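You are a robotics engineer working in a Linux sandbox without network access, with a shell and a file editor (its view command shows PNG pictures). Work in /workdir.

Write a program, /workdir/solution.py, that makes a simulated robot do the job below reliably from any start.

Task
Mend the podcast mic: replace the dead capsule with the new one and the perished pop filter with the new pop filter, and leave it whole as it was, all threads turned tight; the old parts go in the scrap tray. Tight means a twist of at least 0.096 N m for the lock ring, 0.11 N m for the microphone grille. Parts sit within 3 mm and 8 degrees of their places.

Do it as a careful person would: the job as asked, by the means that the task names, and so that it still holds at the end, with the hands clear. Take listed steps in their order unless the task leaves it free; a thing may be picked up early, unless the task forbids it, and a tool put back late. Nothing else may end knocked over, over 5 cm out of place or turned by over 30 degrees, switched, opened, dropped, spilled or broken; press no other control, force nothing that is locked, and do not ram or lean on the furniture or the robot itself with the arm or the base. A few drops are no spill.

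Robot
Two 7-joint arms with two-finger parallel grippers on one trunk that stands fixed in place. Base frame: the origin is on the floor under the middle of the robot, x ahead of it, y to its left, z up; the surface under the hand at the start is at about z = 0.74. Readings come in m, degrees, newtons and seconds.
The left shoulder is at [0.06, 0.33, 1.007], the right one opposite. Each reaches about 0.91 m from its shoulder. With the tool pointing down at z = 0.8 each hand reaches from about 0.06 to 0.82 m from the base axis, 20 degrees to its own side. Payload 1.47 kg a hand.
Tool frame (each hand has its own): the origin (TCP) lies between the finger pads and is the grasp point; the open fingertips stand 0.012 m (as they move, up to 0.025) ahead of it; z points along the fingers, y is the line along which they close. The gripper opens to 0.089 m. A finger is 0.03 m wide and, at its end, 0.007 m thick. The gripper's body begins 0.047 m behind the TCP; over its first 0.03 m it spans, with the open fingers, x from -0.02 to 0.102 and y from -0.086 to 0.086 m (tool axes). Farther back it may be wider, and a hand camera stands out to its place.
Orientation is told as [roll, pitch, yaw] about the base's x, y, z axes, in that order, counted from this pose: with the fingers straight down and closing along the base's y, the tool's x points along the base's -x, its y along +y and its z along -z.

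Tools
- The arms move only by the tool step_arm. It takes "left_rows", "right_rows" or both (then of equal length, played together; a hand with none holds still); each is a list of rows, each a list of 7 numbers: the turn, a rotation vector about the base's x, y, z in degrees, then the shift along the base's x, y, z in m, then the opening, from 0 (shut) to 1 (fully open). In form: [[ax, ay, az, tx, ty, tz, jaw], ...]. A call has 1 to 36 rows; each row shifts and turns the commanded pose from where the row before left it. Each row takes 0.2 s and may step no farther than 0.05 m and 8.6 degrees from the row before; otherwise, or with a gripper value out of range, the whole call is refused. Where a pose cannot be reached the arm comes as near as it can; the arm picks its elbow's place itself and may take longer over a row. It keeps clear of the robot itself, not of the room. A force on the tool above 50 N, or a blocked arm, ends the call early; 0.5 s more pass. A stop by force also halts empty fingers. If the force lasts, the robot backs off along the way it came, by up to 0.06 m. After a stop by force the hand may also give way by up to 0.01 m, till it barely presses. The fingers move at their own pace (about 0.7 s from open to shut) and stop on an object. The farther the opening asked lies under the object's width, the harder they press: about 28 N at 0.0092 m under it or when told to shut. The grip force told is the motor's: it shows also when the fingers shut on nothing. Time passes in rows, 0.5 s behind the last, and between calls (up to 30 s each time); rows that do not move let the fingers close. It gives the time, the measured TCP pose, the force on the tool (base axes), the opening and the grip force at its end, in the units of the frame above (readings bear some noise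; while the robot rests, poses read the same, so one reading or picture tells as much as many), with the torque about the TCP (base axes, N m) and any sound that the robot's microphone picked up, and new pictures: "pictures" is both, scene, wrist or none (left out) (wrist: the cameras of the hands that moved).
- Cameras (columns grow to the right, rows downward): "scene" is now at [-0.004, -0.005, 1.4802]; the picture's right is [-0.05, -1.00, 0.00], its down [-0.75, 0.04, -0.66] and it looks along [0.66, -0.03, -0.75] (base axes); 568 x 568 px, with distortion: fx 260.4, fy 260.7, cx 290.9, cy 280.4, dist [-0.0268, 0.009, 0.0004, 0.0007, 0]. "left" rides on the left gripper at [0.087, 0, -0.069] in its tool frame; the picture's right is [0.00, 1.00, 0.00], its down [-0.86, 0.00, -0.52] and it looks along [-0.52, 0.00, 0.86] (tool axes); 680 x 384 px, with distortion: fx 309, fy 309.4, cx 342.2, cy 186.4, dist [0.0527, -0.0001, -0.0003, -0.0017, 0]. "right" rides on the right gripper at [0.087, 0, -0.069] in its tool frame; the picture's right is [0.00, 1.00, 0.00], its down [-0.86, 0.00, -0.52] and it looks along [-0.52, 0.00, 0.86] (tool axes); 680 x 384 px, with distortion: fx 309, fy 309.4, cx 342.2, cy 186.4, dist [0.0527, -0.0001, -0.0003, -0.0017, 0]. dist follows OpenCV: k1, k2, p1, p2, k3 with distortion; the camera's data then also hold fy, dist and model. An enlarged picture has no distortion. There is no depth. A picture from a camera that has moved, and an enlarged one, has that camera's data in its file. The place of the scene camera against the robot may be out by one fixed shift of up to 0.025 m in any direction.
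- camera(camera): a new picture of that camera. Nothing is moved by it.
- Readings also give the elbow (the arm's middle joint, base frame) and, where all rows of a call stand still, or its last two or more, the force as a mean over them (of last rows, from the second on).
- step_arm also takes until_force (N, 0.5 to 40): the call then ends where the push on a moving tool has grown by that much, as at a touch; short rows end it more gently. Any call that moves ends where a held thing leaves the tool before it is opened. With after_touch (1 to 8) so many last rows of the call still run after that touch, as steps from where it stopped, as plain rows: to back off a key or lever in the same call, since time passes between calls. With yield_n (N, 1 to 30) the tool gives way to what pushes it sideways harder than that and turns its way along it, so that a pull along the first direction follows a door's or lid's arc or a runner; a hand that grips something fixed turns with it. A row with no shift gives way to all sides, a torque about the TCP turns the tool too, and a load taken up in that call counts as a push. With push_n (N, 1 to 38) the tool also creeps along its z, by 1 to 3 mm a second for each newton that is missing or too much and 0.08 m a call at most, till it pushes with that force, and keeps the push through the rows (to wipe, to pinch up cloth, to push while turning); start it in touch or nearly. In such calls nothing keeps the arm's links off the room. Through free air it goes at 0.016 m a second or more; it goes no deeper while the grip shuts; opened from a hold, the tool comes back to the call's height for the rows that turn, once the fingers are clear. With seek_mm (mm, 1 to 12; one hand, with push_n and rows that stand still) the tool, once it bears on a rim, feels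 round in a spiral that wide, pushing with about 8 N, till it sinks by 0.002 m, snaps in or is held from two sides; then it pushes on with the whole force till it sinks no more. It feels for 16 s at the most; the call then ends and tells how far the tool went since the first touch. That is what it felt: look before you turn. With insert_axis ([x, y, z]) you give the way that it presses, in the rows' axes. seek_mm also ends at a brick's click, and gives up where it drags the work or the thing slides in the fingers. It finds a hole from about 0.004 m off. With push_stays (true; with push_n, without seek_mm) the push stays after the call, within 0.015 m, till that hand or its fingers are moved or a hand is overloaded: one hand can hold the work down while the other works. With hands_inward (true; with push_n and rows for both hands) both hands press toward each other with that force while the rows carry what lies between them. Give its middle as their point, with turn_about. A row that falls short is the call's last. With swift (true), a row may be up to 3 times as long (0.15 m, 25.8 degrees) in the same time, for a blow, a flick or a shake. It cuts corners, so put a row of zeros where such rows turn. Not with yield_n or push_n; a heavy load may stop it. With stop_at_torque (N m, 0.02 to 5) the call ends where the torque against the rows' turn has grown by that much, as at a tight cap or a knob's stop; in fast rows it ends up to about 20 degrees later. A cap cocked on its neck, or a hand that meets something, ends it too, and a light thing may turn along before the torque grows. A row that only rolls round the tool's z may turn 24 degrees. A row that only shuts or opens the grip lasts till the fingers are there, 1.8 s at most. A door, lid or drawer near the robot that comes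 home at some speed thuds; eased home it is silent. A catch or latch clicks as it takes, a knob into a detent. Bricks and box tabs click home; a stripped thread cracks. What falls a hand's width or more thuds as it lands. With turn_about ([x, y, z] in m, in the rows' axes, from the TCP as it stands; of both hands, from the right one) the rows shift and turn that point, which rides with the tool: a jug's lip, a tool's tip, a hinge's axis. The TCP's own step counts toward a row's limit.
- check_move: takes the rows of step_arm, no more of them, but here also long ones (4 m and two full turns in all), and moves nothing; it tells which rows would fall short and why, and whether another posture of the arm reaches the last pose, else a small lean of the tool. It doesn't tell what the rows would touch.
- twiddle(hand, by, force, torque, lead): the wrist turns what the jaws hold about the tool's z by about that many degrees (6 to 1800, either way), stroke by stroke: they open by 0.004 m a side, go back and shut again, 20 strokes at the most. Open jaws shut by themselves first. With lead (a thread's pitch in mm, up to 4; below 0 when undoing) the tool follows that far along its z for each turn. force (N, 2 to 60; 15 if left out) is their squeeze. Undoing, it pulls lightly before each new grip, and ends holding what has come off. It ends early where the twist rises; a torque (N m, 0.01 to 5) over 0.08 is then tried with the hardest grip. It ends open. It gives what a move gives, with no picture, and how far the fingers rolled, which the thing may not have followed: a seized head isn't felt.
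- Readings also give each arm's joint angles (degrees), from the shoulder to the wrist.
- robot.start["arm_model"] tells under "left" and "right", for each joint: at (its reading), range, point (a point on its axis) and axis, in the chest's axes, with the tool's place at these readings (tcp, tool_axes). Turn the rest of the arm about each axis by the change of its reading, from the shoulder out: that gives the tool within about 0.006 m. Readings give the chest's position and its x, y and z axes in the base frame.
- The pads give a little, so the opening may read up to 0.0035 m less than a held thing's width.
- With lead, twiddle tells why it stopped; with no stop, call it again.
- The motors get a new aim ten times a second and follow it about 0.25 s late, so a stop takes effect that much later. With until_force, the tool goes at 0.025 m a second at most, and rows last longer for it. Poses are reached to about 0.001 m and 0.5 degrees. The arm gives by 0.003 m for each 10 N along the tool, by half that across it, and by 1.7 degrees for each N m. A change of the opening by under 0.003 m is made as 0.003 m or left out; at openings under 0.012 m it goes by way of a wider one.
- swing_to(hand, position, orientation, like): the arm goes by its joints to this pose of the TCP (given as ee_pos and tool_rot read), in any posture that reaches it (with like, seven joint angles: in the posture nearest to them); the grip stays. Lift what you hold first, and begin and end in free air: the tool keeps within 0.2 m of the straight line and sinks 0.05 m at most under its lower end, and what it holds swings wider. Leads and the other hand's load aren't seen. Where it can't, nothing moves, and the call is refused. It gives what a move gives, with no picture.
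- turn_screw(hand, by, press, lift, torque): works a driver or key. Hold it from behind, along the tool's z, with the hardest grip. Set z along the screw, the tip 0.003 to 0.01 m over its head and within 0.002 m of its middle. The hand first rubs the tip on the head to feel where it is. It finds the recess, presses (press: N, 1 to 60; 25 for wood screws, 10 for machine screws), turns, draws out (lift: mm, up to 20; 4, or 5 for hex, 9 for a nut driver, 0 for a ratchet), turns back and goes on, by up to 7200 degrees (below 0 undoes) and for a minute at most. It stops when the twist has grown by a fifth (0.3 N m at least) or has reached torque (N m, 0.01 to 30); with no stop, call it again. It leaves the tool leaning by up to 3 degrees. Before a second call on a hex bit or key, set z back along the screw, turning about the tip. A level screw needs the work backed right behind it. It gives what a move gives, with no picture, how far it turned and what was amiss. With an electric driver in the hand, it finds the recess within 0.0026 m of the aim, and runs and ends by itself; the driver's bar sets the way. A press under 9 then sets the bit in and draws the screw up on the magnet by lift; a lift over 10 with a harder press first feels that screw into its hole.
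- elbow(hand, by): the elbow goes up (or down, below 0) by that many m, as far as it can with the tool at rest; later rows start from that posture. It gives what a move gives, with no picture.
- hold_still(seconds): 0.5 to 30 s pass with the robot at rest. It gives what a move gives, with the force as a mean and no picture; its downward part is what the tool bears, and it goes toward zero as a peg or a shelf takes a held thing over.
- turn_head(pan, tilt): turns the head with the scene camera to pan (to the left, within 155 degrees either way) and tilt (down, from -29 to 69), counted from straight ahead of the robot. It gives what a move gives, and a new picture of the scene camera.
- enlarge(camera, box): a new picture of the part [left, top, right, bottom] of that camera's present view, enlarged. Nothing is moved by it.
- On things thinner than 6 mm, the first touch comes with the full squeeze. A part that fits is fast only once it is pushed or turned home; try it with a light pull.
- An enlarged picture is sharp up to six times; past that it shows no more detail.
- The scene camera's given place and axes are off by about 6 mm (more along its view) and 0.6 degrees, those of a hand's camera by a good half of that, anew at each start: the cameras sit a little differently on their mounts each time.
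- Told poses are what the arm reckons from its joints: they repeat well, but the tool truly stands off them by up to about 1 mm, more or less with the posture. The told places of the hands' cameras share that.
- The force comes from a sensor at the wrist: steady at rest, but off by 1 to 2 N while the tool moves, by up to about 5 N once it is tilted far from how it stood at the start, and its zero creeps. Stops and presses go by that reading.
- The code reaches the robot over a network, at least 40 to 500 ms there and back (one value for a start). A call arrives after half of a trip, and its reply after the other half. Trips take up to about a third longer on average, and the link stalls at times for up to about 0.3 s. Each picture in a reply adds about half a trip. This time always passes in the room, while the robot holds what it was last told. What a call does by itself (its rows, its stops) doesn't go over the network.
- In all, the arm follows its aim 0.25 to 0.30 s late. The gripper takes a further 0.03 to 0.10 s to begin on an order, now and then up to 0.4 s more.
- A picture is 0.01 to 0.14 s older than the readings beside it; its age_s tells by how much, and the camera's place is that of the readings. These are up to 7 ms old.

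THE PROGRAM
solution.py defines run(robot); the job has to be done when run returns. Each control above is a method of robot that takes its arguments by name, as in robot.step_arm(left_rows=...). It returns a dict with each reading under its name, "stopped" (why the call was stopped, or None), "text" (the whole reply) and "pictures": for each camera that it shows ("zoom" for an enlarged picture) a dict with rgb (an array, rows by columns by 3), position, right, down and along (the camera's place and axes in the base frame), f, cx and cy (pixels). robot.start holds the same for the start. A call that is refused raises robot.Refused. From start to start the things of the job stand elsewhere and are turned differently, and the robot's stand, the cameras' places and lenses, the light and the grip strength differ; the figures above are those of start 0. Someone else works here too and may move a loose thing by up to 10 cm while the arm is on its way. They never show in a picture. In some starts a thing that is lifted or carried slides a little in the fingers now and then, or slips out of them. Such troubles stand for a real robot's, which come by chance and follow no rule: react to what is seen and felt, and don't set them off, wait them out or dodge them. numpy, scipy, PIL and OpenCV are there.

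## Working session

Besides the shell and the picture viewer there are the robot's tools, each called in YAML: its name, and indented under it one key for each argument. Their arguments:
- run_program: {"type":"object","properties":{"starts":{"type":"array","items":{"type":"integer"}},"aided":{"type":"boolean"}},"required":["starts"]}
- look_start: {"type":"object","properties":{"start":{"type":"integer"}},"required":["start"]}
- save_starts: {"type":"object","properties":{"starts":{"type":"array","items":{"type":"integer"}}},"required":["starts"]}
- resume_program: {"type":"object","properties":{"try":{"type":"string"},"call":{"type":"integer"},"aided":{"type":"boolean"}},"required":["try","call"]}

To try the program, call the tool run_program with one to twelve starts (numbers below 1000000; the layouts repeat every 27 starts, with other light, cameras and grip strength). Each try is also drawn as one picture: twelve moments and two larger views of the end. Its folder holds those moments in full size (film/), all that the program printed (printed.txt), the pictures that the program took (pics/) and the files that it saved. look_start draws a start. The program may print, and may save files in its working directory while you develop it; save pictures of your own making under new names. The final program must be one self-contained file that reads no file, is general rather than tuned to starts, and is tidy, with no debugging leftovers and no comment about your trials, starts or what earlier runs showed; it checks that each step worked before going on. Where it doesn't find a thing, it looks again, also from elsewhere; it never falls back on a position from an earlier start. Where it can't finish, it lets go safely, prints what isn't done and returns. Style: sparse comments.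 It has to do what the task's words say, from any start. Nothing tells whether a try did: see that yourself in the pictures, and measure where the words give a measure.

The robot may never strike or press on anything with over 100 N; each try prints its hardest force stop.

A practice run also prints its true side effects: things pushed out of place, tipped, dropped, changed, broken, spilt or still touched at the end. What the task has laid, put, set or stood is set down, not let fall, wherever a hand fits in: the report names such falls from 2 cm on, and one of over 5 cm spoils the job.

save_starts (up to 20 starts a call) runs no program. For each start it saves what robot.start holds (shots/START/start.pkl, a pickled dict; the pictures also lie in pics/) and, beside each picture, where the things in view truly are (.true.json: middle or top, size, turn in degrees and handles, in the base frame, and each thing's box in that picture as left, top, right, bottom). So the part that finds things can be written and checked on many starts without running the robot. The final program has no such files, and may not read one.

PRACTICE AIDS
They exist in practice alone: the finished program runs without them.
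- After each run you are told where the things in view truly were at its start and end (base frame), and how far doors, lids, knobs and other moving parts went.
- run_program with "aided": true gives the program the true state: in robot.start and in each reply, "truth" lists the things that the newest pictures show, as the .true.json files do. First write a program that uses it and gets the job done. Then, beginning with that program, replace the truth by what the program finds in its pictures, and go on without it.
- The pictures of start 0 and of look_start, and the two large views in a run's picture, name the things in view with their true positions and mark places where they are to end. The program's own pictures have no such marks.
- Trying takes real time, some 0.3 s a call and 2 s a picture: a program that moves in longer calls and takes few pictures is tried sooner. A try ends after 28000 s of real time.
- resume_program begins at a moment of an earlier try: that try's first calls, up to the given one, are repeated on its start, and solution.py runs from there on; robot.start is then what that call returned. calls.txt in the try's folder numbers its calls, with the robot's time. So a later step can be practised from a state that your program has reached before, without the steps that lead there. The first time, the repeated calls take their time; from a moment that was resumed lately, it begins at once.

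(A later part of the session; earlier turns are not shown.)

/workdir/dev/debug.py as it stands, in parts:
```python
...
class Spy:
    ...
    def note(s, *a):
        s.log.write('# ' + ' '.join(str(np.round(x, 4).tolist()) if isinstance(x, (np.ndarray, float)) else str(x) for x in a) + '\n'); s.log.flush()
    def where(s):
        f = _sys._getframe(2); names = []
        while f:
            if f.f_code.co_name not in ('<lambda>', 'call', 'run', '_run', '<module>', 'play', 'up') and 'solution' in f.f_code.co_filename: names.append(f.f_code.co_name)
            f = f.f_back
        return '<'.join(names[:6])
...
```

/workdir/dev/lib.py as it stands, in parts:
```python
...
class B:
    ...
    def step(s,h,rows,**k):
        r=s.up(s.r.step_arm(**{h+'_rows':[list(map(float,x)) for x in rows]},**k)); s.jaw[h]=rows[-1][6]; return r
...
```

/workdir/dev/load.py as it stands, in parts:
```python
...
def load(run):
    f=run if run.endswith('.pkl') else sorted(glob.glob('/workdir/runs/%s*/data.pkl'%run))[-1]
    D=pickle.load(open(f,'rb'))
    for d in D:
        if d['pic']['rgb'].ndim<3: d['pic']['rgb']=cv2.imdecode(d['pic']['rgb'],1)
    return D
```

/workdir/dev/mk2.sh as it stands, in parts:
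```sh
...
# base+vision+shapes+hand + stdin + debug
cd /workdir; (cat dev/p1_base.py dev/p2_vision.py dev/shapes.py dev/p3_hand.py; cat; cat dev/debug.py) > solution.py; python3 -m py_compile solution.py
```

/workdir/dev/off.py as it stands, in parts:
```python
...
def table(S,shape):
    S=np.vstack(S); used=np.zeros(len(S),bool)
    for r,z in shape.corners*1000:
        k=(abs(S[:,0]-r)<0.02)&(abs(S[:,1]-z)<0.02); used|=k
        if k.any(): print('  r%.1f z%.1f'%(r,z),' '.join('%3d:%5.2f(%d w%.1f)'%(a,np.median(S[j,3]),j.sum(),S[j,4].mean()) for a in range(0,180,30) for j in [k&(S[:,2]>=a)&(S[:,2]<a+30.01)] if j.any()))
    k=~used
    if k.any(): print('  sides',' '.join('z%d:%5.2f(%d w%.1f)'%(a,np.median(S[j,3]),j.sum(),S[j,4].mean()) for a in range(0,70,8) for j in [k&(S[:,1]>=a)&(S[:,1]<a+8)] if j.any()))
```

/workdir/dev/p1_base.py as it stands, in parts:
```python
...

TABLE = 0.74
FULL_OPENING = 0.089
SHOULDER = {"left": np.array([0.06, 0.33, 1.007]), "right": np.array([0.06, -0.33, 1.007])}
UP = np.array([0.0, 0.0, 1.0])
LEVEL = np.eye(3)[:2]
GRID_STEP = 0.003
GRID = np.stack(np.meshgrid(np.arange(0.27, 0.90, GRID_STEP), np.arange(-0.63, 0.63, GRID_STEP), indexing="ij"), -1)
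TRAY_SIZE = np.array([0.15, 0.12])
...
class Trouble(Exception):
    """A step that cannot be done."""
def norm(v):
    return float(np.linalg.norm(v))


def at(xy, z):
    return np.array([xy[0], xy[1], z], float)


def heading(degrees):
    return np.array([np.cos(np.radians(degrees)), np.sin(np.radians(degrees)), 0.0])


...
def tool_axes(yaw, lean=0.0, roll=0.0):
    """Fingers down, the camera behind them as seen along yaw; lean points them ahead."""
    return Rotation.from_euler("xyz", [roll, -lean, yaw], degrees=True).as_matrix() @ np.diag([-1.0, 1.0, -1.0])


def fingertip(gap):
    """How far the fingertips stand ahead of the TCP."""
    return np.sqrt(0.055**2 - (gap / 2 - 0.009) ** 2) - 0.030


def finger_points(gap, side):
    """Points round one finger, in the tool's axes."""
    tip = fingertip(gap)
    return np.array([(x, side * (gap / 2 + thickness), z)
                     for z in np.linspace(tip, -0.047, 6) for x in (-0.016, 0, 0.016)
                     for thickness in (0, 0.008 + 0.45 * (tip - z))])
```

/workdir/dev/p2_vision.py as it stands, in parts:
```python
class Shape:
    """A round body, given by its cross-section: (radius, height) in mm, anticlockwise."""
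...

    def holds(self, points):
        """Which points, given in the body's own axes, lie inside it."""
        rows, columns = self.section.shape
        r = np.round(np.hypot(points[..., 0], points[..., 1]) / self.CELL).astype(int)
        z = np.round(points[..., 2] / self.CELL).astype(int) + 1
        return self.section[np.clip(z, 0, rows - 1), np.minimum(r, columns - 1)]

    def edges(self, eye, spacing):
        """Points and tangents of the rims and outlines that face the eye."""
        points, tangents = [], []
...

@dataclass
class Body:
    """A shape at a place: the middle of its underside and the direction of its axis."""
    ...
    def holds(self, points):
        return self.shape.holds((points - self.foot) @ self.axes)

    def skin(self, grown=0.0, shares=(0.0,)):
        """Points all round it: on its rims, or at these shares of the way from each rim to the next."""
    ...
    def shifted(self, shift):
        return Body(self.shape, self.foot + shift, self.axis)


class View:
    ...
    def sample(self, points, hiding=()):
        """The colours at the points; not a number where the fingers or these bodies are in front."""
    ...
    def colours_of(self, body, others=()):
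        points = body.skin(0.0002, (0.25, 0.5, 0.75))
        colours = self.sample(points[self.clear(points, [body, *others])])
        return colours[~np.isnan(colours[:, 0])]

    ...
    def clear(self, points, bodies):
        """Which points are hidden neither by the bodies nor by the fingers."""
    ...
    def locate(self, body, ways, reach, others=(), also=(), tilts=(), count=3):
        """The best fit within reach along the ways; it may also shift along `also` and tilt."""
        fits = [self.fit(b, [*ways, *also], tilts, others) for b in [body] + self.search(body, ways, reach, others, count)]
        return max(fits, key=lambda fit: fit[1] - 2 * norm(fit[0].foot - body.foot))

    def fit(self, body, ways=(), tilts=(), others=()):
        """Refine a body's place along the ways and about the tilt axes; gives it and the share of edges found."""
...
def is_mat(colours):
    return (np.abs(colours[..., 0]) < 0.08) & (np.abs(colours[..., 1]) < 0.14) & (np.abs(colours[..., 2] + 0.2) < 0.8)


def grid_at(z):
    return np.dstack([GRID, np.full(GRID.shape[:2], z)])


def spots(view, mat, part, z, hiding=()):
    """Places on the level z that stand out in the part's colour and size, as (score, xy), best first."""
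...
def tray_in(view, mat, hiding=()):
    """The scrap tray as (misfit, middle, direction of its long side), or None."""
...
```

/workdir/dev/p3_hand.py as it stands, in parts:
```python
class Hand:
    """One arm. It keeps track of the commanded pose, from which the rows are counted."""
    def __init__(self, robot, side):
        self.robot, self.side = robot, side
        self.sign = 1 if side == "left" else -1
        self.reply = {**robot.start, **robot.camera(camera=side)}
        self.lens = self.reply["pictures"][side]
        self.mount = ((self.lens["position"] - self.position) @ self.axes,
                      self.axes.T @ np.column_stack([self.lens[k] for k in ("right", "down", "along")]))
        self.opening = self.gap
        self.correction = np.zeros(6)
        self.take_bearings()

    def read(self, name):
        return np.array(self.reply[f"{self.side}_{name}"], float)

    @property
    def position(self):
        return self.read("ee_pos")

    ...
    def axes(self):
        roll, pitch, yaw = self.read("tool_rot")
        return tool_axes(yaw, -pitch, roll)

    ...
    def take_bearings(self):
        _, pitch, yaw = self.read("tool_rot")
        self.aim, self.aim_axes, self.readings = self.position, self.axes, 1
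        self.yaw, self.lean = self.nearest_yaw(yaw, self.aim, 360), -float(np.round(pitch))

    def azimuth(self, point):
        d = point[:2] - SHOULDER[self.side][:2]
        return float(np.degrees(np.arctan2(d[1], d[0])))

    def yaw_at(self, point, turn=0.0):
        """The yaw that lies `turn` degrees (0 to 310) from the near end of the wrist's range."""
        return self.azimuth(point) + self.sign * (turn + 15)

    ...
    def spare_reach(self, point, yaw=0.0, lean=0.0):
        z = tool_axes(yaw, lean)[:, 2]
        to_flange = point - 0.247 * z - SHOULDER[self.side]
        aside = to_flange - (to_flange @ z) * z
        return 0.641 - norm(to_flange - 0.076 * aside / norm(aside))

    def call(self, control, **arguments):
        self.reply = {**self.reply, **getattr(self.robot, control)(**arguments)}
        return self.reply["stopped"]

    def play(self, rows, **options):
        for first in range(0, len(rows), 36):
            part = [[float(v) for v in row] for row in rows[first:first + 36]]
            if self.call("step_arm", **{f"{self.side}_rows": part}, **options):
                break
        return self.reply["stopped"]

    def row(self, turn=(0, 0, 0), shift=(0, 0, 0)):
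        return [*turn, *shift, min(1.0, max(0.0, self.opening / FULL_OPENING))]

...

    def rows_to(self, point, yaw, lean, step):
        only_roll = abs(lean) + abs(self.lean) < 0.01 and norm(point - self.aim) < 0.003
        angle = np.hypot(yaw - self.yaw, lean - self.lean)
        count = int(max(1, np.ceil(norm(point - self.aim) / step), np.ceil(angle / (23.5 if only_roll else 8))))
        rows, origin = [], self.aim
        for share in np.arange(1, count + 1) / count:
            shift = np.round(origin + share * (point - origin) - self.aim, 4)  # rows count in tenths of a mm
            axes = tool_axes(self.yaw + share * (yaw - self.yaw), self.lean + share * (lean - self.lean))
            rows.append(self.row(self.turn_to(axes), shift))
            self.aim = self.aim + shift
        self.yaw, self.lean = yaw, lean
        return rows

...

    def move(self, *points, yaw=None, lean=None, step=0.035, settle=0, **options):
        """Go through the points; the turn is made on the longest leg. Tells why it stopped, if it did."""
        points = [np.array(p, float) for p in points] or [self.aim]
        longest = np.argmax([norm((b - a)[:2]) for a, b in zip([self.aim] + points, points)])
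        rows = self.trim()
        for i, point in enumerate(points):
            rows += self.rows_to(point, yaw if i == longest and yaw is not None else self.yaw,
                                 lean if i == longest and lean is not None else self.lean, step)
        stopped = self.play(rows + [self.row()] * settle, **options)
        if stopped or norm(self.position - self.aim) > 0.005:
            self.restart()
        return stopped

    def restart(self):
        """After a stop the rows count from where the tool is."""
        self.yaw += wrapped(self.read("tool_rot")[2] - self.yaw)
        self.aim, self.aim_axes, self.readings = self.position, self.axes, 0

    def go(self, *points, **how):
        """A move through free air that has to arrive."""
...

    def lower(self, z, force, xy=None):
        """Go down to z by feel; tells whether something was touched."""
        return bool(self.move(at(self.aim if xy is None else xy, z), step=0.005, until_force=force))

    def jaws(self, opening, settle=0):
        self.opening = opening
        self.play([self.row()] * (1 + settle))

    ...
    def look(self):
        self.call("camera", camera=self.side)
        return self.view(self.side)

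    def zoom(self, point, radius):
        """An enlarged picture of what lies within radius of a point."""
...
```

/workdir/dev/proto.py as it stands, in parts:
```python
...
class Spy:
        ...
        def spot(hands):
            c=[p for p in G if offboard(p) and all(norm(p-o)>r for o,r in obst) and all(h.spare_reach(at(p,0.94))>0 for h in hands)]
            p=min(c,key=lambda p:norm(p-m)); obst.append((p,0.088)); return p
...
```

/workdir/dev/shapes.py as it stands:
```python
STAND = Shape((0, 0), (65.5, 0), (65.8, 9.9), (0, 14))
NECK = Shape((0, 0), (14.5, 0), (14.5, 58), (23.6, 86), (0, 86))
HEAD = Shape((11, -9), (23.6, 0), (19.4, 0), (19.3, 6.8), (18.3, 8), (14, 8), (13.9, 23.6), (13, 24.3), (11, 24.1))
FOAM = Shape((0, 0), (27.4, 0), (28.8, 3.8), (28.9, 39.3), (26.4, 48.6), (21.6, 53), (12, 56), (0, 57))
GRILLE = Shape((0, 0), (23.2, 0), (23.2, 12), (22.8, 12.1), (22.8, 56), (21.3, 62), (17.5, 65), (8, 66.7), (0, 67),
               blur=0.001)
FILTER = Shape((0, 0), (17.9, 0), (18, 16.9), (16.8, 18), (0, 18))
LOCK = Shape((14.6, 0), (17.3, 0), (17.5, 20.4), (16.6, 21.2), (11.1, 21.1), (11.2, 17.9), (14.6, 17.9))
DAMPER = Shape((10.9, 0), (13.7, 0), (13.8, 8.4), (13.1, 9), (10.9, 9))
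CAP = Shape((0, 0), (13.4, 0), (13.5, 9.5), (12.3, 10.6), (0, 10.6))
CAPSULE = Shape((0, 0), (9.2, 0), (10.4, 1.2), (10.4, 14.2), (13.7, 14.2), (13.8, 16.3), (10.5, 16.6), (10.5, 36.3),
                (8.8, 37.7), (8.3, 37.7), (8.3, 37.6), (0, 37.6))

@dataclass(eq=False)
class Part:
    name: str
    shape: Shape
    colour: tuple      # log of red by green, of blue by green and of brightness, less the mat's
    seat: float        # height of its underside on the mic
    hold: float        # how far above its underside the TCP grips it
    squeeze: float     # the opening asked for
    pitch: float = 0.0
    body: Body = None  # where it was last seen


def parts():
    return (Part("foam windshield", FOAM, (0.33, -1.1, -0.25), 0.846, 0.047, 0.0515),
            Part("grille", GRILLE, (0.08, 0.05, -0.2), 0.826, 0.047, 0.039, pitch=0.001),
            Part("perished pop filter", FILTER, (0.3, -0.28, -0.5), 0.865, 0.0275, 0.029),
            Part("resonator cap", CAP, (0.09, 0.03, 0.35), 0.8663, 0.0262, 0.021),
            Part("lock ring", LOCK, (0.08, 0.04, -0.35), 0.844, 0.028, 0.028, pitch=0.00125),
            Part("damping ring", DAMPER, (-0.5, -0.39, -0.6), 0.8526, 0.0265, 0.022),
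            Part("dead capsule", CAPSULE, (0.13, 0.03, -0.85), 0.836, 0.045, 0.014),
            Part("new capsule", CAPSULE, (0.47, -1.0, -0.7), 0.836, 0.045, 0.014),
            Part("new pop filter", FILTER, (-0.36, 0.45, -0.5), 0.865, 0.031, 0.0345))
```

```bash
cd /workdir/dev; python3 - <<'E'
import re
s=open('p1_base.py').read()
s=s.replace('TABLE = 0.74\n','TABLE = 0.74\nBOARD = TABLE + 0.006\nTRAY_FLOOR = TABLE + 0.004\n')
s=s.replace('''def finger_points(gap, side):''','''def finger_points(gap, side):''')
s+='''

def gripper_points(gap):
    """Points round the fingers, the gripper's body and the wrist, in the tool's axes."""
    body = [(x, y, z) for x in np.linspace(-0.02, 0.102, 6) for y in np.linspace(-0.086, 0.086, 9)
            for z in (-0.047, -0.077) if x < 0.03 or abs(y) < 0.05]
    wrist = [at(0.048 * heading(angle), z) for angle in range(0, 360, 30) for z in (-0.1, -0.14, -0.18)]
    return np.vstack([finger_points(gap, -1), finger_points(gap, 1), body, wrist])
'''
open('p1_base.py','w').write(s)

s=open('p2_vision.py').read()
s=s.replace('''    def holds(self, points):
        return self.shape.holds((points - self.foot) @ self.axes)
''','''    def holds(self, points):
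        return self.shape.holds((points - self.foot) @ self.axes)

    def distance(self, points):
        """From the nearest of the points to the cylinder round it."""
        x, y, z = ((points - self.middle) @ self.axes).T
        beyond = np.maximum([np.hypot(x, y) - self.shape.radius, np.abs(z) - self.shape.height / 2], 0)
        return float(np.hypot(*beyond).min())
''')
s=s.replace('''def grid_at(z):''','''def mat_colour(views):
    """The commonest colour in the middle of the table."""
    colours = np.vstack([view.sample(grid_at(TABLE)[80:150:2, 60:-60:2]).reshape(-1, 3) for view in views])
    colours = colours[~np.isnan(colours[:, 0])]
    if len(colours) < 200:
        raise Trouble("the table is not in view")
    trials = colours[::len(colours) // 100]
    alike = np.all(np.abs(colours - trials[:, None]) < [0.04, 0.06, 0.4], -1)
    return np.median(colours[alike[alike.sum(1).argmax()]], 0)


def grid_at(z):''')
open('p2_vision.py','w').write(s)

s=open('p3_hand.py').read()
s=s.replace('''        self.correction = np.zeros(6)
        self.take_bearings()
''','''        self.correction = np.zeros(6)
        self.mat = None
        self.load = self.held = None
        self.resting = False
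        self.take_bearings()
''')
s=s.replace('''        aside = to_flange - (to_flange @ z) * z
        return 0.641 - norm(to_flange - 0.076 * aside / norm(aside))
''','''        along = to_flange @ z
        return 0.641 - np.hypot(along, np.sqrt((to_flange**2).sum(-1) - along**2) - 0.076)

    def within_reach(self, point, yaw=0.0, lean=0.0):
        while self.spare_reach(point, yaw, lean) < 0:
            point = point - 0.004 * heading(self.azimuth(point))
        return point

    def take(self, part, body):
        """Note that the fingers hold this part, which is now there."""
        self.load = part
        self.held = Body(body.shape, (body.foot - self.position) @ self.axes, body.axis @ self.axes)

    @property
    def carried(self):
        return Body(self.held.shape, self.position + self.axes @ self.held.foot, self.axes @ self.held.axis)

    @property
    def hang(self):
        """How far the fingers and what they hold reach below the TCP."""
        return max(0.025, self.position[2] - self.carried.skin()[:, 2].min()) if self.load else 0.025
''')
s=s.replace('''    def lower(self, z''','''    def raise_elbow(self):
        """Rolling the wrist swings the elbow aside, in the end up to a joint's limit."""
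        if abs((self.read("elbow") - SHOULDER[self.side]) @ heading(self.azimuth(self.aim) + 90)) > 0.08:
            self.call("elbow", hand=self.side, by=0.3)
            self.restart()

    def lower(self, z''')
open('p3_hand.py','w').write(s)

open('shapes.py','w').write(open('shapes.py').read().split('@dataclass')[0]+'''@dataclass(eq=False)
class Part:
    name: str
    shape: Shape
    colour: tuple      # log of red by green, of blue by green and of brightness, less the mat's
    seat: float        # height of its underside on the mic
    hold: float        # how far above its underside the TCP grips it
    width: float       # where it is gripped
    squeeze: float     # the opening asked for
    pitch: float = 0.0
    body: Body = None  # where it was last seen, when off the mic

    @property
    def wide(self):
        return 2 * self.shape.radius + 0.016


def parts():
    return (Part("foam windshield", FOAM, (0.33, -1.1, -0.25), 0.846, 0.047, 0.053, 0.0515),
            Part("grille", GRILLE, (0.08, 0.05, -0.2), 0.826, 0.047, 0.045, 0.039, pitch=0.001),
            Part("perished pop filter", FILTER, (0.3, -0.28, -0.5), 0.865, 0.0275, 0.0336, 0.029),
            Part("resonator cap", CAP, (0.09, 0.03, 0.35), 0.8663, 0.0262, 0.0265, 0.021),
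            Part("lock ring", LOCK, (0.08, 0.04, -0.35), 0.844, 0.028, 0.034, 0.028, pitch=0.00125),
            Part("damping ring", DAMPER, (-0.5, -0.39, -0.6), 0.8526, 0.0265, 0.0273, 0.022),
            Part("dead capsule", CAPSULE, (0.13, 0.03, -0.85), 0.836, 0.045, 0.0208, 0.014),
            Part("new capsule", CAPSULE, (0.47, -1.0, -0.7), 0.836, 0.045, 0.0208, 0.014),
            Part("new pop filter", FILTER, (-0.36, 0.45, -0.5), 0.865, 0.031, 0.035, 0.0345))
''')
E
cat > p4_job.py <<'E'


class Job:
    def __init__(self, robot):
        self.left, self.right = self.hands = [Hand(robot, side) for side in SHOULDER]
        self.parts = parts()
        (self.foam, self.grille, self.old_filter, self.cap, self.lock, self.damper,
         self.old_capsule, self.new_capsule, self.new_filter) = self.parts
        self.stack = list(self.parts[6::-1])
        self.mic = self.tray = self.worker = None
        self.free = np.zeros(GRID.shape[:2], bool)

    # What stands where

    def on_mic(self, part):
        return Body(part.shape, at(self.mic, part.seat))

    def mic_bodies(self, but=None):
        frame = [Body(shape, at(self.mic, z)) for shape, z in ((STAND, TABLE), (NECK, TABLE), (HEAD, 0.826))]
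        return frame + [self.on_mic(part) for part in self.stack if part is not but]

    def bodies(self, but=None):
        return self.mic_bodies(but) + [part.body for part in self.parts if part.body and part is not but]

    def in_view(self, hand, but=None):
        return self.bodies(but) + ([hand.carried] if hand.load not in (None, but) else [])

    def note_table(self, hand, view):
        """Bring the map of the bare mat and the tray's place up to date."""
        hiding = self.in_view(hand)
        colours = view.sample(grid_at(TABLE), hiding) - hand.mat
        self.free = np.where(np.isnan(colours[..., 0]), self.free, is_mat(colours))
        self.tray = tray_in(view, hand.mat, hiding) or self.tray

    def survey(self):
        views = {hand: [] for hand in self.hands}
        for hand in self.hands:
            hand.opening = FULL_OPENING
            for y in (0.14, 0.38):
                hand.go(at(hand.aim, max(hand.aim[2], 1.0)), [0.40, hand.sign * y, 1.03], yaw=0, lean=0, settle=1)
                views[hand].append(hand.look())
            hand.mat, hand.resting = mat_colour(views[hand]), True
        seen = [(view, hand.mat) for hand in self.hands for view in views[hand]]

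        def best(part, z, hiding=()):
            found = [spot for view, mat in seen for spot in spots(view, mat, part, z, hiding)[:1]]
            return max(found, key=lambda spot: spot[0], default=(0, None))

        score, self.mic = best(self.foam, 0.875)
        if score < 0.25:
            raise Trouble("the mic is not in view")
        hiding = self.mic_bodies() + [self.on_mic(self.foam).shifted(0.015 * heading(a)) for a in range(0, 360, 90)]
        for part in (self.new_capsule, self.new_filter):
            score, xy = best(part, BOARD + part.shape.height / 2, hiding)
            part.body = Body(part.shape, at(xy, BOARD)) if score > 0.2 else None
        trays = [tray_in(view, mat, hiding) for view, mat in seen]
        self.tray = min(filter(None, trays), key=lambda tray: tray[0], default=None)
        self.free = np.any([is_mat(view.sample(grid_at(TABLE), hiding) - mat) for view, mat in seen], 0)

    def calibrate(self, hand):
        """Seen from three sides, the mic gives its own place and how the camera sits on the hand."""
        views, hand.correction = [], np.zeros(6)
        for turn in (0, 90, 180):
            self.travel(hand, hand.within_reach(at(self.mic, 0.955)), hand.yaw_at(self.mic, turn))
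            views.append(hand.zoom(at(self.mic, 0.80), 0.1))
        feet = [view.locate(self.on_mic(self.foam), np.eye(3), 0.02, count=2)[0].foot for view in views]
        ways = np.vstack([np.hstack([LEVEL.T, -view.tool]) for view in views])
        rough = np.linalg.lstsq(ways, np.concatenate(feet - UP * self.foam.seat), rcond=None)[0]
        bodies = [Body(STAND, at(rough, TABLE)), Body(FOAM, at(rough, self.foam.seat))]
        hand.correction, bodies, share = calibrate(views, bodies, np.r_[rough[2:], 0, 0, 0])
        if share < 0.6 or norm((bodies[0].foot - bodies[1].foot)[:2]) > 0.002:
            raise Trouble("the mic is not where it was seen")
        self.mic = bodies[0].foot[:2]

    def get_ready(self):
        self.survey()
        spare = {hand: hand.spare_reach(at(self.mic, 0.95)) for hand in self.hands}
        self.worker = self.right if spare[self.right] > min(0.04, spare[self.left]) else self.left
        for hand in sorted(self.hands, key=lambda hand: hand is self.worker):
            self.calibrate(hand)

    # Getting about

    def safe_height(self, hand):
        return max(body.foot[2] + body.shape.height for body in self.mic_bodies()) + 0.012 + hand.hang

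    def travel(self, hand, goal, yaw, lean=0.0):
        """Go up, over the mic and down to the goal, the other hand being out of the way."""
        for other in self.hands:
            if other is not hand:
                self.rest(other)
        self.fly(hand, goal, yaw, lean)

    def fly(self, hand, goal, yaw, lean=0.0):
        hand.resting = False
        if norm((goal - hand.aim)[:2]) > 0.02 or abs(yaw - hand.yaw) > 10 or lean != hand.lean:
            z = self.safe_height(hand)
            if hand.aim[2] < z - 0.003:
                hand.go(hand.within_reach(at(hand.aim, z), hand.yaw, hand.lean))
            if abs(yaw - hand.yaw) > 80 and not hand.lean:
                hand.go(yaw=yaw + np.clip(hand.azimuth(hand.aim) - hand.azimuth(goal), -60, 60))
            hand.raise_elbow()
            if goal[2] < z - 0.003:
                hand.go(hand.within_reach(at(goal, z), yaw, lean), yaw=yaw, lean=lean)
        hand.go(goal, yaw=yaw, lean=lean, settle=1)

    def rest(self, hand):
        if not hand.resting:
            self.fly(hand, np.array([0.40, hand.sign * 0.38, 1.03]), hand.sign * 15)
            hand.resting = True

    def go_over_mic(self):
        """Bring the working hand over the mic, and see exactly where that stands now."""
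        hand = self.worker
        for _ in range(4):
            self.travel(hand, at(self.mic, max(0.925, self.safe_height(hand))), hand.yaw_at(self.mic))
            stand, *others = self.in_view(hand)
            found, quality = hand.zoom(stand.middle, 0.085).locate(stand, LEVEL, 0.006, others, count=1)
            if quality < 0.4:
                found, quality = hand.look().locate(stand, LEVEL, 0.11, count=6)
                self.mic = found.foot[:2] if quality > 0.2 else self.mic
                continue
            shift = found.foot[:2] - self.mic
            self.mic = self.mic + shift * (1 if norm(shift) > 0.0006 else 0.4)
            if norm(shift) < 0.004:
                return
        raise Trouble("the mic is not in view")

    def way_in(self, hand, part, foot, leans=(0.0,)):
        """The TCP, yaw and lean with which the hand gets at a part standing there, clear of all else."""
        others, points, ways = self.bodies(part), gripper_points(part.wide), []
        for lean in leans:
            for turn in range(-10, 310, 20):
                yaw = hand.yaw_at(foot, turn)
                tcp = foot + part.hold * UP - 0.02 * np.sin(np.radians(lean)) * heading(yaw)
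                if hand.spare_reach(tcp + 0.05 * UP, yaw, lean) > -0.003:
                    room = min(body.distance(tcp + points @ tool_axes(yaw, lean).T) for body in others)
                    ways.append((min(room, 0.015) - 1e-5 * abs(turn - 10) - 3e-4 * lean, room, tcp, yaw, lean))
        _, room, *way = max(ways, key=lambda way: way[0], default=(0, 0))
        return way if room > 0.002 else None

    def vacant(self, part, hands):
        """A bare place on the mat near the mic that these hands reach."""
        room = ndimage.distance_transform_edt(self.free) * GRID_STEP
        distance = np.linalg.norm(GRID - self.mic, axis=-1)
        patches, _ = ndimage.label(room > 0.01)
        fits = np.isin(patches, patches[distance < 0.11]) & (room > part.shape.radius + 0.015) & (distance > 0.105)
        cost = distance + np.maximum(0, GRID[..., 0] - self.mic[0])
        cost += 6 * np.maximum(0, 0.14 - distance) + 4 * np.maximum(0, part.shape.radius + 0.035 - room)
        for other in self.parts:
            if other.body and other is not part:
                apart = np.linalg.norm(GRID - other.body.middle[:2], axis=-1) - other.shape.radius - part.shape.radius
                fits &= apart > 0.02
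                cost += 5 * np.maximum(0, 0.05 - apart)
        for hand in hands:
            fits &= hand.spare_reach(grid_at(0.85)) > 0.01
        if not fits.any():
            raise Trouble(f"there is no room for the {part.name}")
        return GRID[fits][cost[fits].argmin()]

    # Parts on the table

    def looks_like(self, hand, view, part, body):
        colours = view.colours_of(body, self.in_view(hand, part)) - hand.mat
        return len(colours) > 5 and norm(np.median(colours, 0)[:2] - part.colour[:2]) < 0.15 + 0.45 * norm(part.colour[:2])

    def sight(self, hand, part, reach=0.012):
        """Look closely where a part is thought to stand; tells whether it does, and notes its exact place."""
        view = hand.zoom(part.body.middle, max(part.shape.radius, part.shape.height / 2) + reach + 0.008)
        others = self.in_view(hand, part)
        body, quality = view.locate(part.body, LEVEL, reach, others)
        ring = np.array([body.foot + (part.shape.radius + 0.005) * heading(a) for a in range(0, 360, 15)])
        around = view.sample(ring, [body]) - hand.mat
        level = BOARD if np.sum(around[:, 0] > 0.2) > np.sum(around[:, 0] <= 0.2) else TABLE
        if abs(level - body.foot[2]) > 0.003:
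            ray = body.middle - view.eye
            body, quality = view.fit(body.shifted(ray * (level - body.foot[2]) / ray[2]), LEVEL, others=others)
        if quality < 0.35 or not self.looks_like(hand, view, part, body):
            return False
        part.body = body
        return True

    def find(self, hand, part):
        """Search for a part that is not where it was last seen: from here, then from all over the table."""
        last, part.body = part.body, None
        lookouts = [None] + [self.mic + offset for offset in ((-0.12, 0), (-0.05, -0.22), (-0.05, 0.22), (0.05, 0))]
        for lookout in lookouts:
            if lookout is not None:
                hand = self.left if lookout[1] > 0.1 else self.right if lookout[1] < -0.1 else hand
                self.travel(hand, hand.within_reach(at(lookout, 1.0)), hand.yaw_at(lookout))
            found = spots(hand.look(), hand.mat, part, TABLE + part.shape.height / 2, self.in_view(hand))
            if last:
                found.sort(key=lambda spot: norm(spot[1] - last.foot[:2]) - spot[0])
            for _, xy in found[:3]:
                part.body = Body(part.shape, at(xy, TABLE))
                if self.sight(hand, part, 0.015):
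                    return
                part.body = None
        raise Trouble(f"the {part.name} is not in view")

    def close_on(self, hand, part, squeeze):
        hand.jaws(squeeze)
        if not part.width - 0.0045 < hand.gap < part.width + 0.004:
            raise Trouble(f"the fingers did not get hold of the {part.name}")

    def pick(self, hand, part):
        """Take a part from the table; tells whether this hand could get at it."""
        if part.body is None:
            self.find(hand, part)
        for _ in range(4):
            way = self.way_in(hand, part, part.body.foot, (0.0, 10.0, 20.0))
            if way is None:
                return False
            tcp, yaw, lean = way
            hand.opening = part.wide
            self.travel(hand, tcp + 0.05 * UP, yaw, lean)
            expected = part.body.foot
            if not self.sight(hand, part):
                self.find(hand, part)
            if norm(part.body.foot - expected) < 0.012:
                break
        else:
            raise Trouble(f"the {part.name} does not stay put")
        tcp = tcp + part.body.foot - expected
        hand.go(at(tcp, max(tcp[2] + 0.012, part.body.foot[2] + part.shape.height + 0.03)))
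        expected = part.body.foot
        if hand.lower(tcp[2], 5) and hand.position[2] > tcp[2] + 0.003 or not self.sight(hand, part, 0.004):
            raise Trouble(f"the fingers are not round the {part.name}")
        if norm((tcp + part.body.foot - expected - hand.position)[:2]) > 0.0012:
            hand.go(tcp + part.body.foot - expected)
        nested = part is self.old_filter and self.cap.body is None and self.cap not in self.stack
        self.close_on(hand, part, self.new_filter.squeeze if nested else part.squeeze)
        across = hand.axes[:, 1]
        stood, part.body = part.body, None
        hand.take(part, stood.shifted(across * ((hand.position - stood.foot) @ across)))
        hand.go(hand.aim + 0.02 * UP, step=0.007)
        if nested:
            hand.jaws(part.squeeze)
            hand.go(hand.aim + 0.03 * UP, settle=1)
            self.cap.body = Body(CAP, stood.foot)
            if not self.sight(hand, self.cap, 0.008):
                self.cap.body = None
                raise Trouble("the resonator cap did not come out of the old pop filter")
        return True

    def inspect(self, hand):
        """See that the hand still has its part, and how far that has slid down; tells whether it hangs true."""
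        part, view = hand.load, hand.zoom(hand.carried.middle - 0.005 * UP, hand.held.shape.height / 2 + 0.03)
        body, quality = view.locate(hand.carried.shifted(-0.004 * UP), [UP], 0.012, tilts=[hand.axes[:, 1]])
        if quality < 0.25 or not self.looks_like(hand, view, part, body):
            if part.width - part.squeeze < 0.004 or hand.gap < part.squeeze + 0.002:
                self.lose(hand)
            return False
        slid = body.middle[2] - hand.carried.middle[2]
        if abs(slid) > 0.0012:
            hand.take(part, hand.carried.shifted(slid * UP))
        return body.tilt < 5

    def lose(self, hand):
        part, hand.load = hand.load, None
        part.body = Body(part.shape, at(hand.position, TABLE))
        raise Trouble(f"the {part.name} slipped out of the fingers")

    def set_down(self, hand, place):
        """Stand the part in the hand where place() says, after a look at that spot."""
        part, xy = hand.load, place()
        for _ in range(4):
            way = self.way_in(hand, part, xy, (hand.lean,))
            if way is None:
                raise Trouble(f"there is no room for the {part.name}")
            tcp, yaw, lean = way
            self.travel(hand, hand.within_reach(at(tcp, self.safe_height(hand)), yaw, lean), yaw, lean)
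            self.note_table(hand, hand.look())
            xy, planned = place(), xy
            if norm(xy - planned) < 0.015:
                break
        self.inspect(hand)
        tcp = at(tcp + xy - planned, xy[2] + hand.hang)
        hand.go(tcp + 0.015 * UP)
        hand.lower(tcp[2] - (0.002 if part is self.foam else 0.008), 3)
        if hand.position[2] > tcp[2] + 0.012:
            raise Trouble(f"something is in the way of the {part.name}")
        part.body, hand.load = Body(part.shape, at(hand.carried.middle, xy[2])), None
        hand.jaws(part.wide - 0.004)
        hand.go(at(hand.aim, xy[2] + part.hold + 0.05), settle=1)
        if not self.sight(hand, part, 0.006):
            self.find(hand, part)

    def park(self, hand, takers):
        part = hand.load
        self.set_down(hand, lambda: at(self.vacant(part, [hand, *takers]), TABLE))

    def fetch(self, hand, part):
        """Get a part into this hand; one that it cannot get at upright is first brought nearer."""
        for _ in range(3):
            if hand.load is part:
                return
            if part.body is None:
                self.find(hand, part)
            direct = self.way_in(hand, part, part.body.foot)
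            for taker in [hand] if direct else sorted(self.hands, key=lambda h: -h.spare_reach(part.body.foot)):
                if self.pick(taker, part):
                    if taker is not hand or taker.lean:
                        self.park(taker, [hand])
                    break
        if hand.load is not part:
            raise Trouble(f"the {part.name} is out of reach")

    def place_in_tray(self, part):
        """A spot on the tray's floor, beside what is in it already."""
        _, middle, long_side = self.tray
        sides = np.array([long_side, [-long_side[1], long_side[0]]])
        room = (TRAY_SIZE / 2 - np.abs((GRID - middle) @ sides.T)).min(-1)
        cost = np.abs(np.linalg.norm(GRID - middle, axis=-1) - 0.02) + 3 * np.maximum(0, 0.05 - room)
        cost += 5 * np.maximum(0, 0.005 - self.left.spare_reach(grid_at(0.84)))
        for other in (self.old_capsule, self.old_filter):
            if other.body:
                cost += 8 * np.maximum(0, 0.048 - np.linalg.norm(GRID - other.body.middle[:2], axis=-1))
        cost += 0.05 * (GRID - middle) @ long_side
        return at(GRID.reshape(-1, 2)[cost.argmin()], TRAY_FLOOR)

    def in_tray(self, part):
        _, middle, long_side = self.tray
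        offset = part.body.middle[:2] - middle
        return np.all(np.abs([offset @ long_side, offset @ [-long_side[1], long_side[0]]]) < TRAY_SIZE / 2 - 0.012)

    def scrap(self, part):
        if self.tray is None:
            self.rest(self.left)
            self.note_table(self.left, self.left.look())
        if self.tray is None:
            raise Trouble("the scrap tray is not in view")
        self.fetch(self.left, part)
        self.set_down(self.left, lambda: self.place_in_tray(part))
        if not self.in_tray(part):
            raise Trouble(f"the {part.name} is not in the tray")

    # Work on the mic

    def seen_on_mic(self, part):
        """How far above its seat the part sits on the mic, or None if it is not there."""
        hand, body = self.worker, self.on_mic(part)
        view = hand.zoom(body.middle, max(0.035, 0.7 * part.shape.height))
        found, quality = view.locate(body.shifted(0.003 * UP), [UP], 0.008, self.in_view(hand, part))
        if quality < 0.3 or not self.looks_like(hand, view, part, found):
            return None
        return found.foot[2] - part.seat

    def stroke_ends(self):
        return sorted(self.worker.yaw_at(self.mic, turn) for turn in (0, 305))

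    def regrip(self, part, yaw):
        hand = self.worker
        hand.jaws(part.width + 0.011)
        hand.go(at(self.mic, hand.aim[2]), yaw=yaw)
        self.close_on(hand, part, part.squeeze)

    def twist(self, part, degrees, **options):
        hand = self.worker
        return hand.move(at(self.mic, hand.aim[2] + part.pitch * degrees / 360), yaw=hand.yaw + degrees, **options)

    def unscrew(self, part):
        hand, (first, last) = self.worker, self.stroke_ends()
        for stroke in range(7):
            self.regrip(part, first)
            self.twist(part, last - first)
            if stroke >= 3 and not hand.move(hand.aim + 0.006 * UP, step=0.003, until_force=5):
                return
        raise Trouble(f"the {part.name} does not come off its thread")

    def screw(self, part):
        """Run the thread down in strokes, then tighten by feel."""
        hand, (last, first), turned = self.worker, self.stroke_ends(), 0.0
        self.regrip(part, first)
        idle, seated = hand.read("moment")[2], False
        while not seated:
            if turned > 1900:
                raise Trouble(f"the {part.name} does not take its thread")
            if hand.yaw - last < 10:
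                self.regrip(part, first)
            before, fast = hand.yaw, turned < 950
            degrees = min(hand.yaw - last, 960 - turned if fast else 240)
            seated = self.twist(part, -degrees, roll=23.5 if fast else 8, stop_at_torque=0.25 if fast else 0.13)
            turned += before - hand.yaw
        if hand.yaw - last < 35:
            self.regrip(part, hand.yaw + 60)
        for _ in range(12):
            hand.move(yaw=hand.yaw - 3, settle=1)
            if hand.read("moment")[2] - idle > 0.24:
                return turned
        raise Trouble(f"the {part.name} is not tight")

    def pull_off(self, part):
        hand = self.worker
        hand.opening = part.wide
        self.go_over_mic()
        hold = 0.028 if part is self.foam else part.hold
        if hand.lower(part.seat + hold, 6, self.mic):
            raise Trouble(f"something is in the way of the {part.name}")
        if part.pitch:
            self.unscrew(part)
        else:
            self.close_on(hand, part, 0.050 if part is self.foam else part.squeeze)
        self.stack.remove(part)
        hand.take(part, Body(part.shape, hand.position - hold * UP))
        if part is self.foam:
            hand.go(hand.aim + 0.03 * UP, step=0.006)
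            hand.jaws(0.046)
        hand.go(at(hand.aim, self.safe_height(hand) + 0.005), step=0.008, settle=1)
        if self.seen_on_mic(part) is not None and part is not self.foam:
            self.stack.append(part)
            hand.load = None
            raise Trouble(f"the {part.name} stayed on the mic")
        self.inspect(hand)
        if part is self.old_filter and self.seen_on_mic(self.cap) is None:
            self.stack.remove(self.cap)

    def take_off(self, part):
        if part in self.stack:
            self.pull_off(part)
        if self.worker.load and not (part is self.old_capsule and self.worker is self.left):
            self.park(self.worker, self.hands if part in (self.old_filter, self.old_capsule) else [])

    def insert(self, part):
        """Lower the part in the hand onto its seat, or onto the start of its thread."""
        hand = self.worker
        goal = at(self.mic, part.seat + 2.9 * part.pitch) + hand.position - hand.carried.foot
        hand.go(at(goal, hand.aim[2]))
        for _ in range(4):
            hand.lower(goal[2] - 0.002, 10 if part is self.foam else 3 if part is self.new_filter else 6)
            if hand.position[2] - goal[2] < (0.008 if part is self.foam else 0.0015):
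                return
            hand.play([hand.row()] * 2, push_n=5, seek_mm=2.5)
            hand.restart()
        raise Trouble(f"the {part.name} does not go onto the mic")

    def press_home(self, part):
        hand = self.worker
        hand.jaws(0.0)
        hand.lower(part.seat + part.shape.height + fingertip(0) - 0.001, 6, self.mic)
        hand.go(at(self.mic, self.safe_height(hand) + 0.01))
        hand.jaws(part.wide, settle=1)

    def put_on(self, part):
        hand = self.worker
        if part in self.stack:
            self.take_off(part)
        self.fetch(hand, part)
        self.go_over_mic()
        if not self.inspect(hand):
            raise Trouble(f"the {part.name} has shifted in the fingers")
        self.insert(part)
        self.stack.append(part)
        hand.load = None
        if part.pitch:
            self.screw(part)
        hand.jaws(part.wide)
        hand.go(at(self.mic, self.safe_height(hand) + 0.01), settle=1)
        high = self.seen_on_mic(part)
        if part is self.foam and high is not None and high > 0.0012:
            self.press_home(part)
            high = self.seen_on_mic(part)
        if high is None or abs(high) > 0.002:
            raise Trouble(f"the {part.name} does not sit right")

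    # The whole job

    def recover(self):
        """Get both hands empty and clear after a step that went wrong."""
        for hand in self.hands:
            if hand.resting or self.worker is None:
                continue
            hand.restart()
            try:
                if hand.load:
                    self.inspect(hand)
                    hand.go(hand.within_reach(at(hand.aim, self.safe_height(hand)), hand.yaw, hand.lean), step=0.01)
                    self.park(hand, self.hands)
            except Trouble as trouble:
                print(f"Trouble: {trouble}")
            if not hand.load:
                hand.jaws(min(FULL_OPENING, hand.gap + 0.012))
                hand.move(hand.within_reach(at(hand.aim, self.safe_height(hand)), hand.yaw, hand.lean), step=0.015)

    def attempt(self, step, *arguments):
        for tries_left in range(5, -1, -1):
            try:
                return step(*arguments)
            except Trouble as trouble:
                print(f"Trouble: {trouble}")
                self.recover()
                if not tries_left:
                    raise

    def steps(self):
        off = self.parts[:7]
        on = self.new_capsule, self.damper, self.lock, self.cap, self.new_filter, self.grille, self.foam
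        return ([("find the mic", self.get_ready)]
                + [(f"take off the {part.name}", self.take_off, part) for part in off]
                + [(f"scrap the {part.name}", self.scrap, part) for part in (self.old_capsule, self.old_filter)]
                + [(f"fit the {part.name}", self.put_on, part) for part in on])


def run(robot):
    job = Job(robot)
    steps = job.steps()
    try:
        while steps:
            job.attempt(*steps[0][1:])
            steps.pop(0)
        print("The mic is mended.")
    except Trouble:
        print("Not done: " + "; ".join(step[0] for step in steps))
    for hand in job.hands:
        job.rest(hand)
E
python3 - <<'E'
s=open('/workdir/dev/p3_hand.py').read()
s=s.replace('def rows_to(self, point, yaw, lean, step):','def rows_to(self, point, yaw, lean, step, roll):')
s=s.replace('(23.5 if only_roll else 8)','(roll if only_roll else 8)')
s=s.replace('step=0.035, settle=0, **options):\n        """Go through','step=0.035, roll=23.5, settle=0, **options):\n        """Go through')
s=s.replace('lean is not None else self.lean, step)','lean is not None else self.lean, step, roll)')
open('/workdir/dev/p3_hand.py','w').write(s)
E
cat > debug2.py <<'E'

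_TN = {'grille': 'microphone grille'}
def _truth(part):
    t = SPY.now.get(_TN.get(part.name, part.name))
    return t
def _wrap(cls, name, after):
    f = getattr(cls, name)
    def g(self, *a, **k):
        try: r = f(self, *a, **k)
        except Trouble as e:
            SPY.note('!!', name, 'raised', e); raise
        try: after(self, r, *a, **k)
        except Exception as e: SPY.note('debug error', name, repr(e))
        return r
    setattr(cls, name, g)
_Q = []
def _loc(self, r, body, *a, **k): _Q.append('q%.2f d%s t%.1f' % (r[1], np.round((r[0].foot - body.foot) * 1000, 1).tolist(), r[0].tilt))
_wrap(View, 'locate', _loc)
def _ll(self, r, hand, view, part, body):
    c = view.colours_of(body, self.in_view(hand, part)) - hand.mat
    _Q.append('col%s n%d %s' % (np.round(np.median(c, 0), 2).tolist() if len(c) else None, len(c), r))
_wrap(Job, 'looks_like', _ll)
def _q():
    s = ' | '.join(_Q); _Q.clear(); return s
def _err(part, body):
    t = _truth(part)
    if t is None or body is None: return 'truth? ' + ('unseen' if t is None else str((t['centre'], t['tilt'])))
    return 'err%s tilt%s' % (np.round((body.middle - t['centre']) * 1000, 1).tolist(), t['tilt'])
_wrap(Job, 'sight', lambda s, r, hand, part, *a: SPY.note('SIGHT', part.name, r, part.body.foot, _err(part, part.body), _q()))
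_wrap(Job, 'inspect', lambda s, r, hand: SPY.note('INSPECT', hand.load.name, r, 'held', np.round(hand.held.foot * 1000, 1), _err(hand.load, hand.carried), _q()))
_wrap(Job, 'seen_on_mic', lambda s, r, part: SPY.note('ONMIC', part.name, r, _err(part, s.on_mic(part)), _q()))
def _mic(s):
    t = SPY.now.get('podcast mic'); return 'true %s yaw %s' % (t['centre'], t['yaw']) if t else ''
_wrap(Job, 'go_over_mic', lambda s, r: SPY.note('MIC', s.mic, _mic(s), _q()))
_wrap(Job, 'calibrate', lambda s, r, hand: SPY.note('CALIB', hand.side, hand.correction * 1000, s.mic, _mic(s), _q()))
_wrap(Job, 'survey', lambda s, r: SPY.note('SURVEY mic', s.mic, 'tray', s.tray, [(p.name, p.body and p.body.foot) for p in s.parts[7:]], [h.mat for h in s.hands]))
_wrap(Job, 'screw', lambda s, r, part: SPY.note('SCREW', part.name, r))
def _park(s, r, hand, *a):
    SPY.data.append(dict(tag='map', pic=dict(rgb=np.dstack([s.free * np.uint8(200)] * 3)), call=SPY.n))
_wrap(Job, 'park', _park)
_cal = calibrate
def calibrate(*a, **k):
    r = _cal(*a, **k); _Q.append('share %.2f apart %s' % (r[2], np.round((r[1][0].foot - r[1][1].foot)[:2] * 1000, 1))); return r
_att = Job.attempt
def _attempt(self, step, *a):
    SPY.note('==== STEP', step.__name__, *[p.name for p in a], 't', SPY.t, 'call', SPY.n); return _att(self, step, *a)
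Job.attempt = _attempt
E
cat > build.sh <<'E'
#!/bin/sh
# build.sh [dbg]
cd /workdir/dev; cat p1_base.py p2_vision.py shapes.py p3_hand.py p4_job.py > ../solution.py
[ "$1" = dbg ] && cat debug.py debug2.py >> ../solution.py
python3 -m py_compile ../solution.py && wc -l ../solution.py
E
chmod +x build.sh; ./build.sh dbg; python3 -m pyflakes ../solution.py 2>&1 | head
```

```text
1229 ../solution.py
python3.13: No module named pyflakes
```

run_program:
  starts: [1]
  aided: true

```text
start 1: the program ran to its end; ended at 1 s after 2 calls; force stops 0; side effects: none; picture: runs/029_start1/film.png
truly, at the start (base frame, m): podcast mic middle [0.619, 0.098, 0.795], turned -51.0 degrees; new capsule middle [0.586, -0.088, 0.765], turned -32.0 degrees; new pop filter middle [0.535, -0.211, 0.755], turned 72.0 degrees; foam windshield middle [0.619, 0.098, 0.875], turned -51.0 degrees; microphone grille middle [0.619, 0.098, 0.86], turned -51.0 degrees; scrap top [0.531, 0.336, 0.744], turned -70.0 degrees; spares board middle [0.559, -0.231, 0.745], turned -89.0 degrees; scrap tray middle [0.531, 0.336, 0.752], turned -70.0 degrees
truly, at the end (base frame, m): podcast mic middle [0.619, 0.098, 0.795], turned -51.0 degrees; new capsule middle [0.586, -0.088, 0.765], turned -32.0 degrees; new pop filter middle [0.535, -0.211, 0.755], turned 72.0 degrees; foam windshield middle [0.619, 0.098, 0.875], turned -51.0 degrees; microphone grille middle [0.619, 0.098, 0.86], turned -51.0 degrees; scrap top [0.531, 0.336, 0.744], turned -70.0 degrees; spares board middle [0.559, -0.231, 0.745], turned -89.0 degrees; scrap tray middle [0.531, 0.336, 0.752], turned -70.0 degrees
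Traceback (most recent call last):
  File "solution.py", line 1179, in run
    _run(SPY)
    ~~~~^^^^^
  File "solution.py", line 1113, in run
    job = Job(robot)
  File "solution.py", line 614, in __init__
    self.parts = parts()
                 ~~~~~^^
  File "solution.py", line 420, in parts
    return (Part("foam windshield", FOAM, (0.33, -1.1, -0.25), 0.846, 0.047, 0.053, 0.0515),
                                    ^^^^
NameError: name 'FOAM' is not defined

t 0 calls 3 cpu 0
```

```bash
cd /workdir/dev; cat > /tmp/head.py <<'E'


STAND = Shape((0, 0), (65.5, 0), (65.8, 9.9), (0, 14))
NECK = Shape((0, 0), (14.5, 0), (14.5, 58), (23.6, 86), (0, 86))
HEAD = Shape((11, -9), (23.6, 0), (19.4, 0), (19.3, 6.8), (18.3, 8), (14, 8), (13.9, 23.6), (13, 24.3), (11, 24.1))
FOAM = Shape((0, 0), (27.4, 0), (28.8, 3.8), (28.9, 39.3), (26.4, 48.6), (21.6, 53), (12, 56), (0, 57))
GRILLE = Shape((0, 0), (23.2, 0), (23.2, 12), (22.8, 12.1), (22.8, 56), (21.3, 62), (17.5, 65), (8, 66.7), (0, 67),
               blur=0.001)
FILTER = Shape((0, 0), (17.9, 0), (18, 16.9), (16.8, 18), (0, 18))
LOCK = Shape((14.6, 0), (17.3, 0), (17.5, 20.4), (16.6, 21.2), (11.1, 21.1), (11.2, 17.9), (14.6, 17.9))
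DAMPER = Shape((10.9, 0), (13.7, 0), (13.8, 8.4), (13.1, 9), (10.9, 9))
CAP = Shape((0, 0), (13.4, 0), (13.5, 9.5), (12.3, 10.6), (0, 10.6))
CAPSULE = Shape((0, 0), (9.2, 0), (10.4, 1.2), (10.4, 14.2), (13.7, 14.2), (13.8, 16.3), (10.5, 16.6), (10.5, 36.3),
                (8.8, 37.7), (8.3, 37.7), (8.3, 37.6), (0, 37.6))


E
cat /tmp/head.py shapes.py > /tmp/s.py; mv /tmp/s.py shapes.py; ./build.sh dbg; cd ..; git init -q 2>/dev/null; printf 'runs\nshots\npics\n__pycache__\nstart0\n' > .gitignore; git add -A >/dev/null; git -c user.name=a -c user.email=a@b commit -qm "job v1"; python3 -c "import solution; solution.parts()"; wc -l dev/p*.py
```

```text
1245 ../solution.py
   66 dev/p1_base.py
  335 dev/p2_vision.py
  180 dev/p3_hand.py
  515 dev/p4_job.py
  167 dev/proto.py
 1263 totalbash: git: command not found
bash: git: command not found
```

run_program:
  starts: [1]
  aided: true

```text
start 1: the program ran to its end; ended at 285 s after 165 calls; force stops 0; side effects: none; picture: runs/030_start1/film.png
truly, at the start (base frame, m): podcast mic middle [0.619, 0.098, 0.795], turned -51.0 degrees; new capsule middle [0.586, -0.088, 0.765], turned -32.0 degrees; new pop filter middle [0.535, -0.211, 0.755], turned 72.0 degrees; foam windshield middle [0.619, 0.098, 0.875], turned -51.0 degrees; microphone grille middle [0.619, 0.098, 0.86], turned -51.0 degrees; scrap top [0.531, 0.336, 0.744], turned -70.0 degrees; spares board middle [0.559, -0.231, 0.745], turned -89.0 degrees; scrap tray middle [0.531, 0.336, 0.752], turned -70.0 degrees
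truly, at the end (base frame, m): podcast mic middle [0.62, 0.076, 0.795], turned 35.0 degrees; new capsule middle [0.586, -0.088, 0.765], turned -32.0 degrees; new pop filter middle [0.535, -0.211, 0.755], turned 72.0 degrees; foam windshield middle [0.481, 0.081, 0.768], turned -51.0 degrees; lock ring middle [0.62, 0.076, 0.855], turned 45.0 degrees; microphone grille middle [0.629, 0.074, 0.878], turned 178.0 degrees; scrap top [0.531, 0.336, 0.744], turned -70.0 degrees; scrap tray middle [0.531, 0.336, 0.752], turned -70.0 degrees; spares board middle [0.559, -0.231, 0.745], turned -89.0 degrees
Trouble: the grille stayed on the mic
Trouble: the left hand did not get to [0.612 0.095 0.947]
Trouble: the fingers did not get hold of the perished pop filter
Trouble: the fingers did not get hold of the perished pop filter
Trouble: the fingers did not get hold of the perished pop filter
Trouble: the fingers did not get hold of the perished pop filter
Trouble: the fingers did not get hold of the perished pop filter
Trouble: the fingers did not get hold of the perished pop filter
Not done: take off the perished pop filter; take off the resonator cap; take off the lock ring; take off the damping ring; take off the dead capsule; scrap the dead capsule; scrap the perished pop filter; fit the new capsule; fit the damping ring; fit the lock ring; fit the resonator cap; fit the new pop filter; fit the grille; fit the foam windshield
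t 285 calls 166 cpu 11
```

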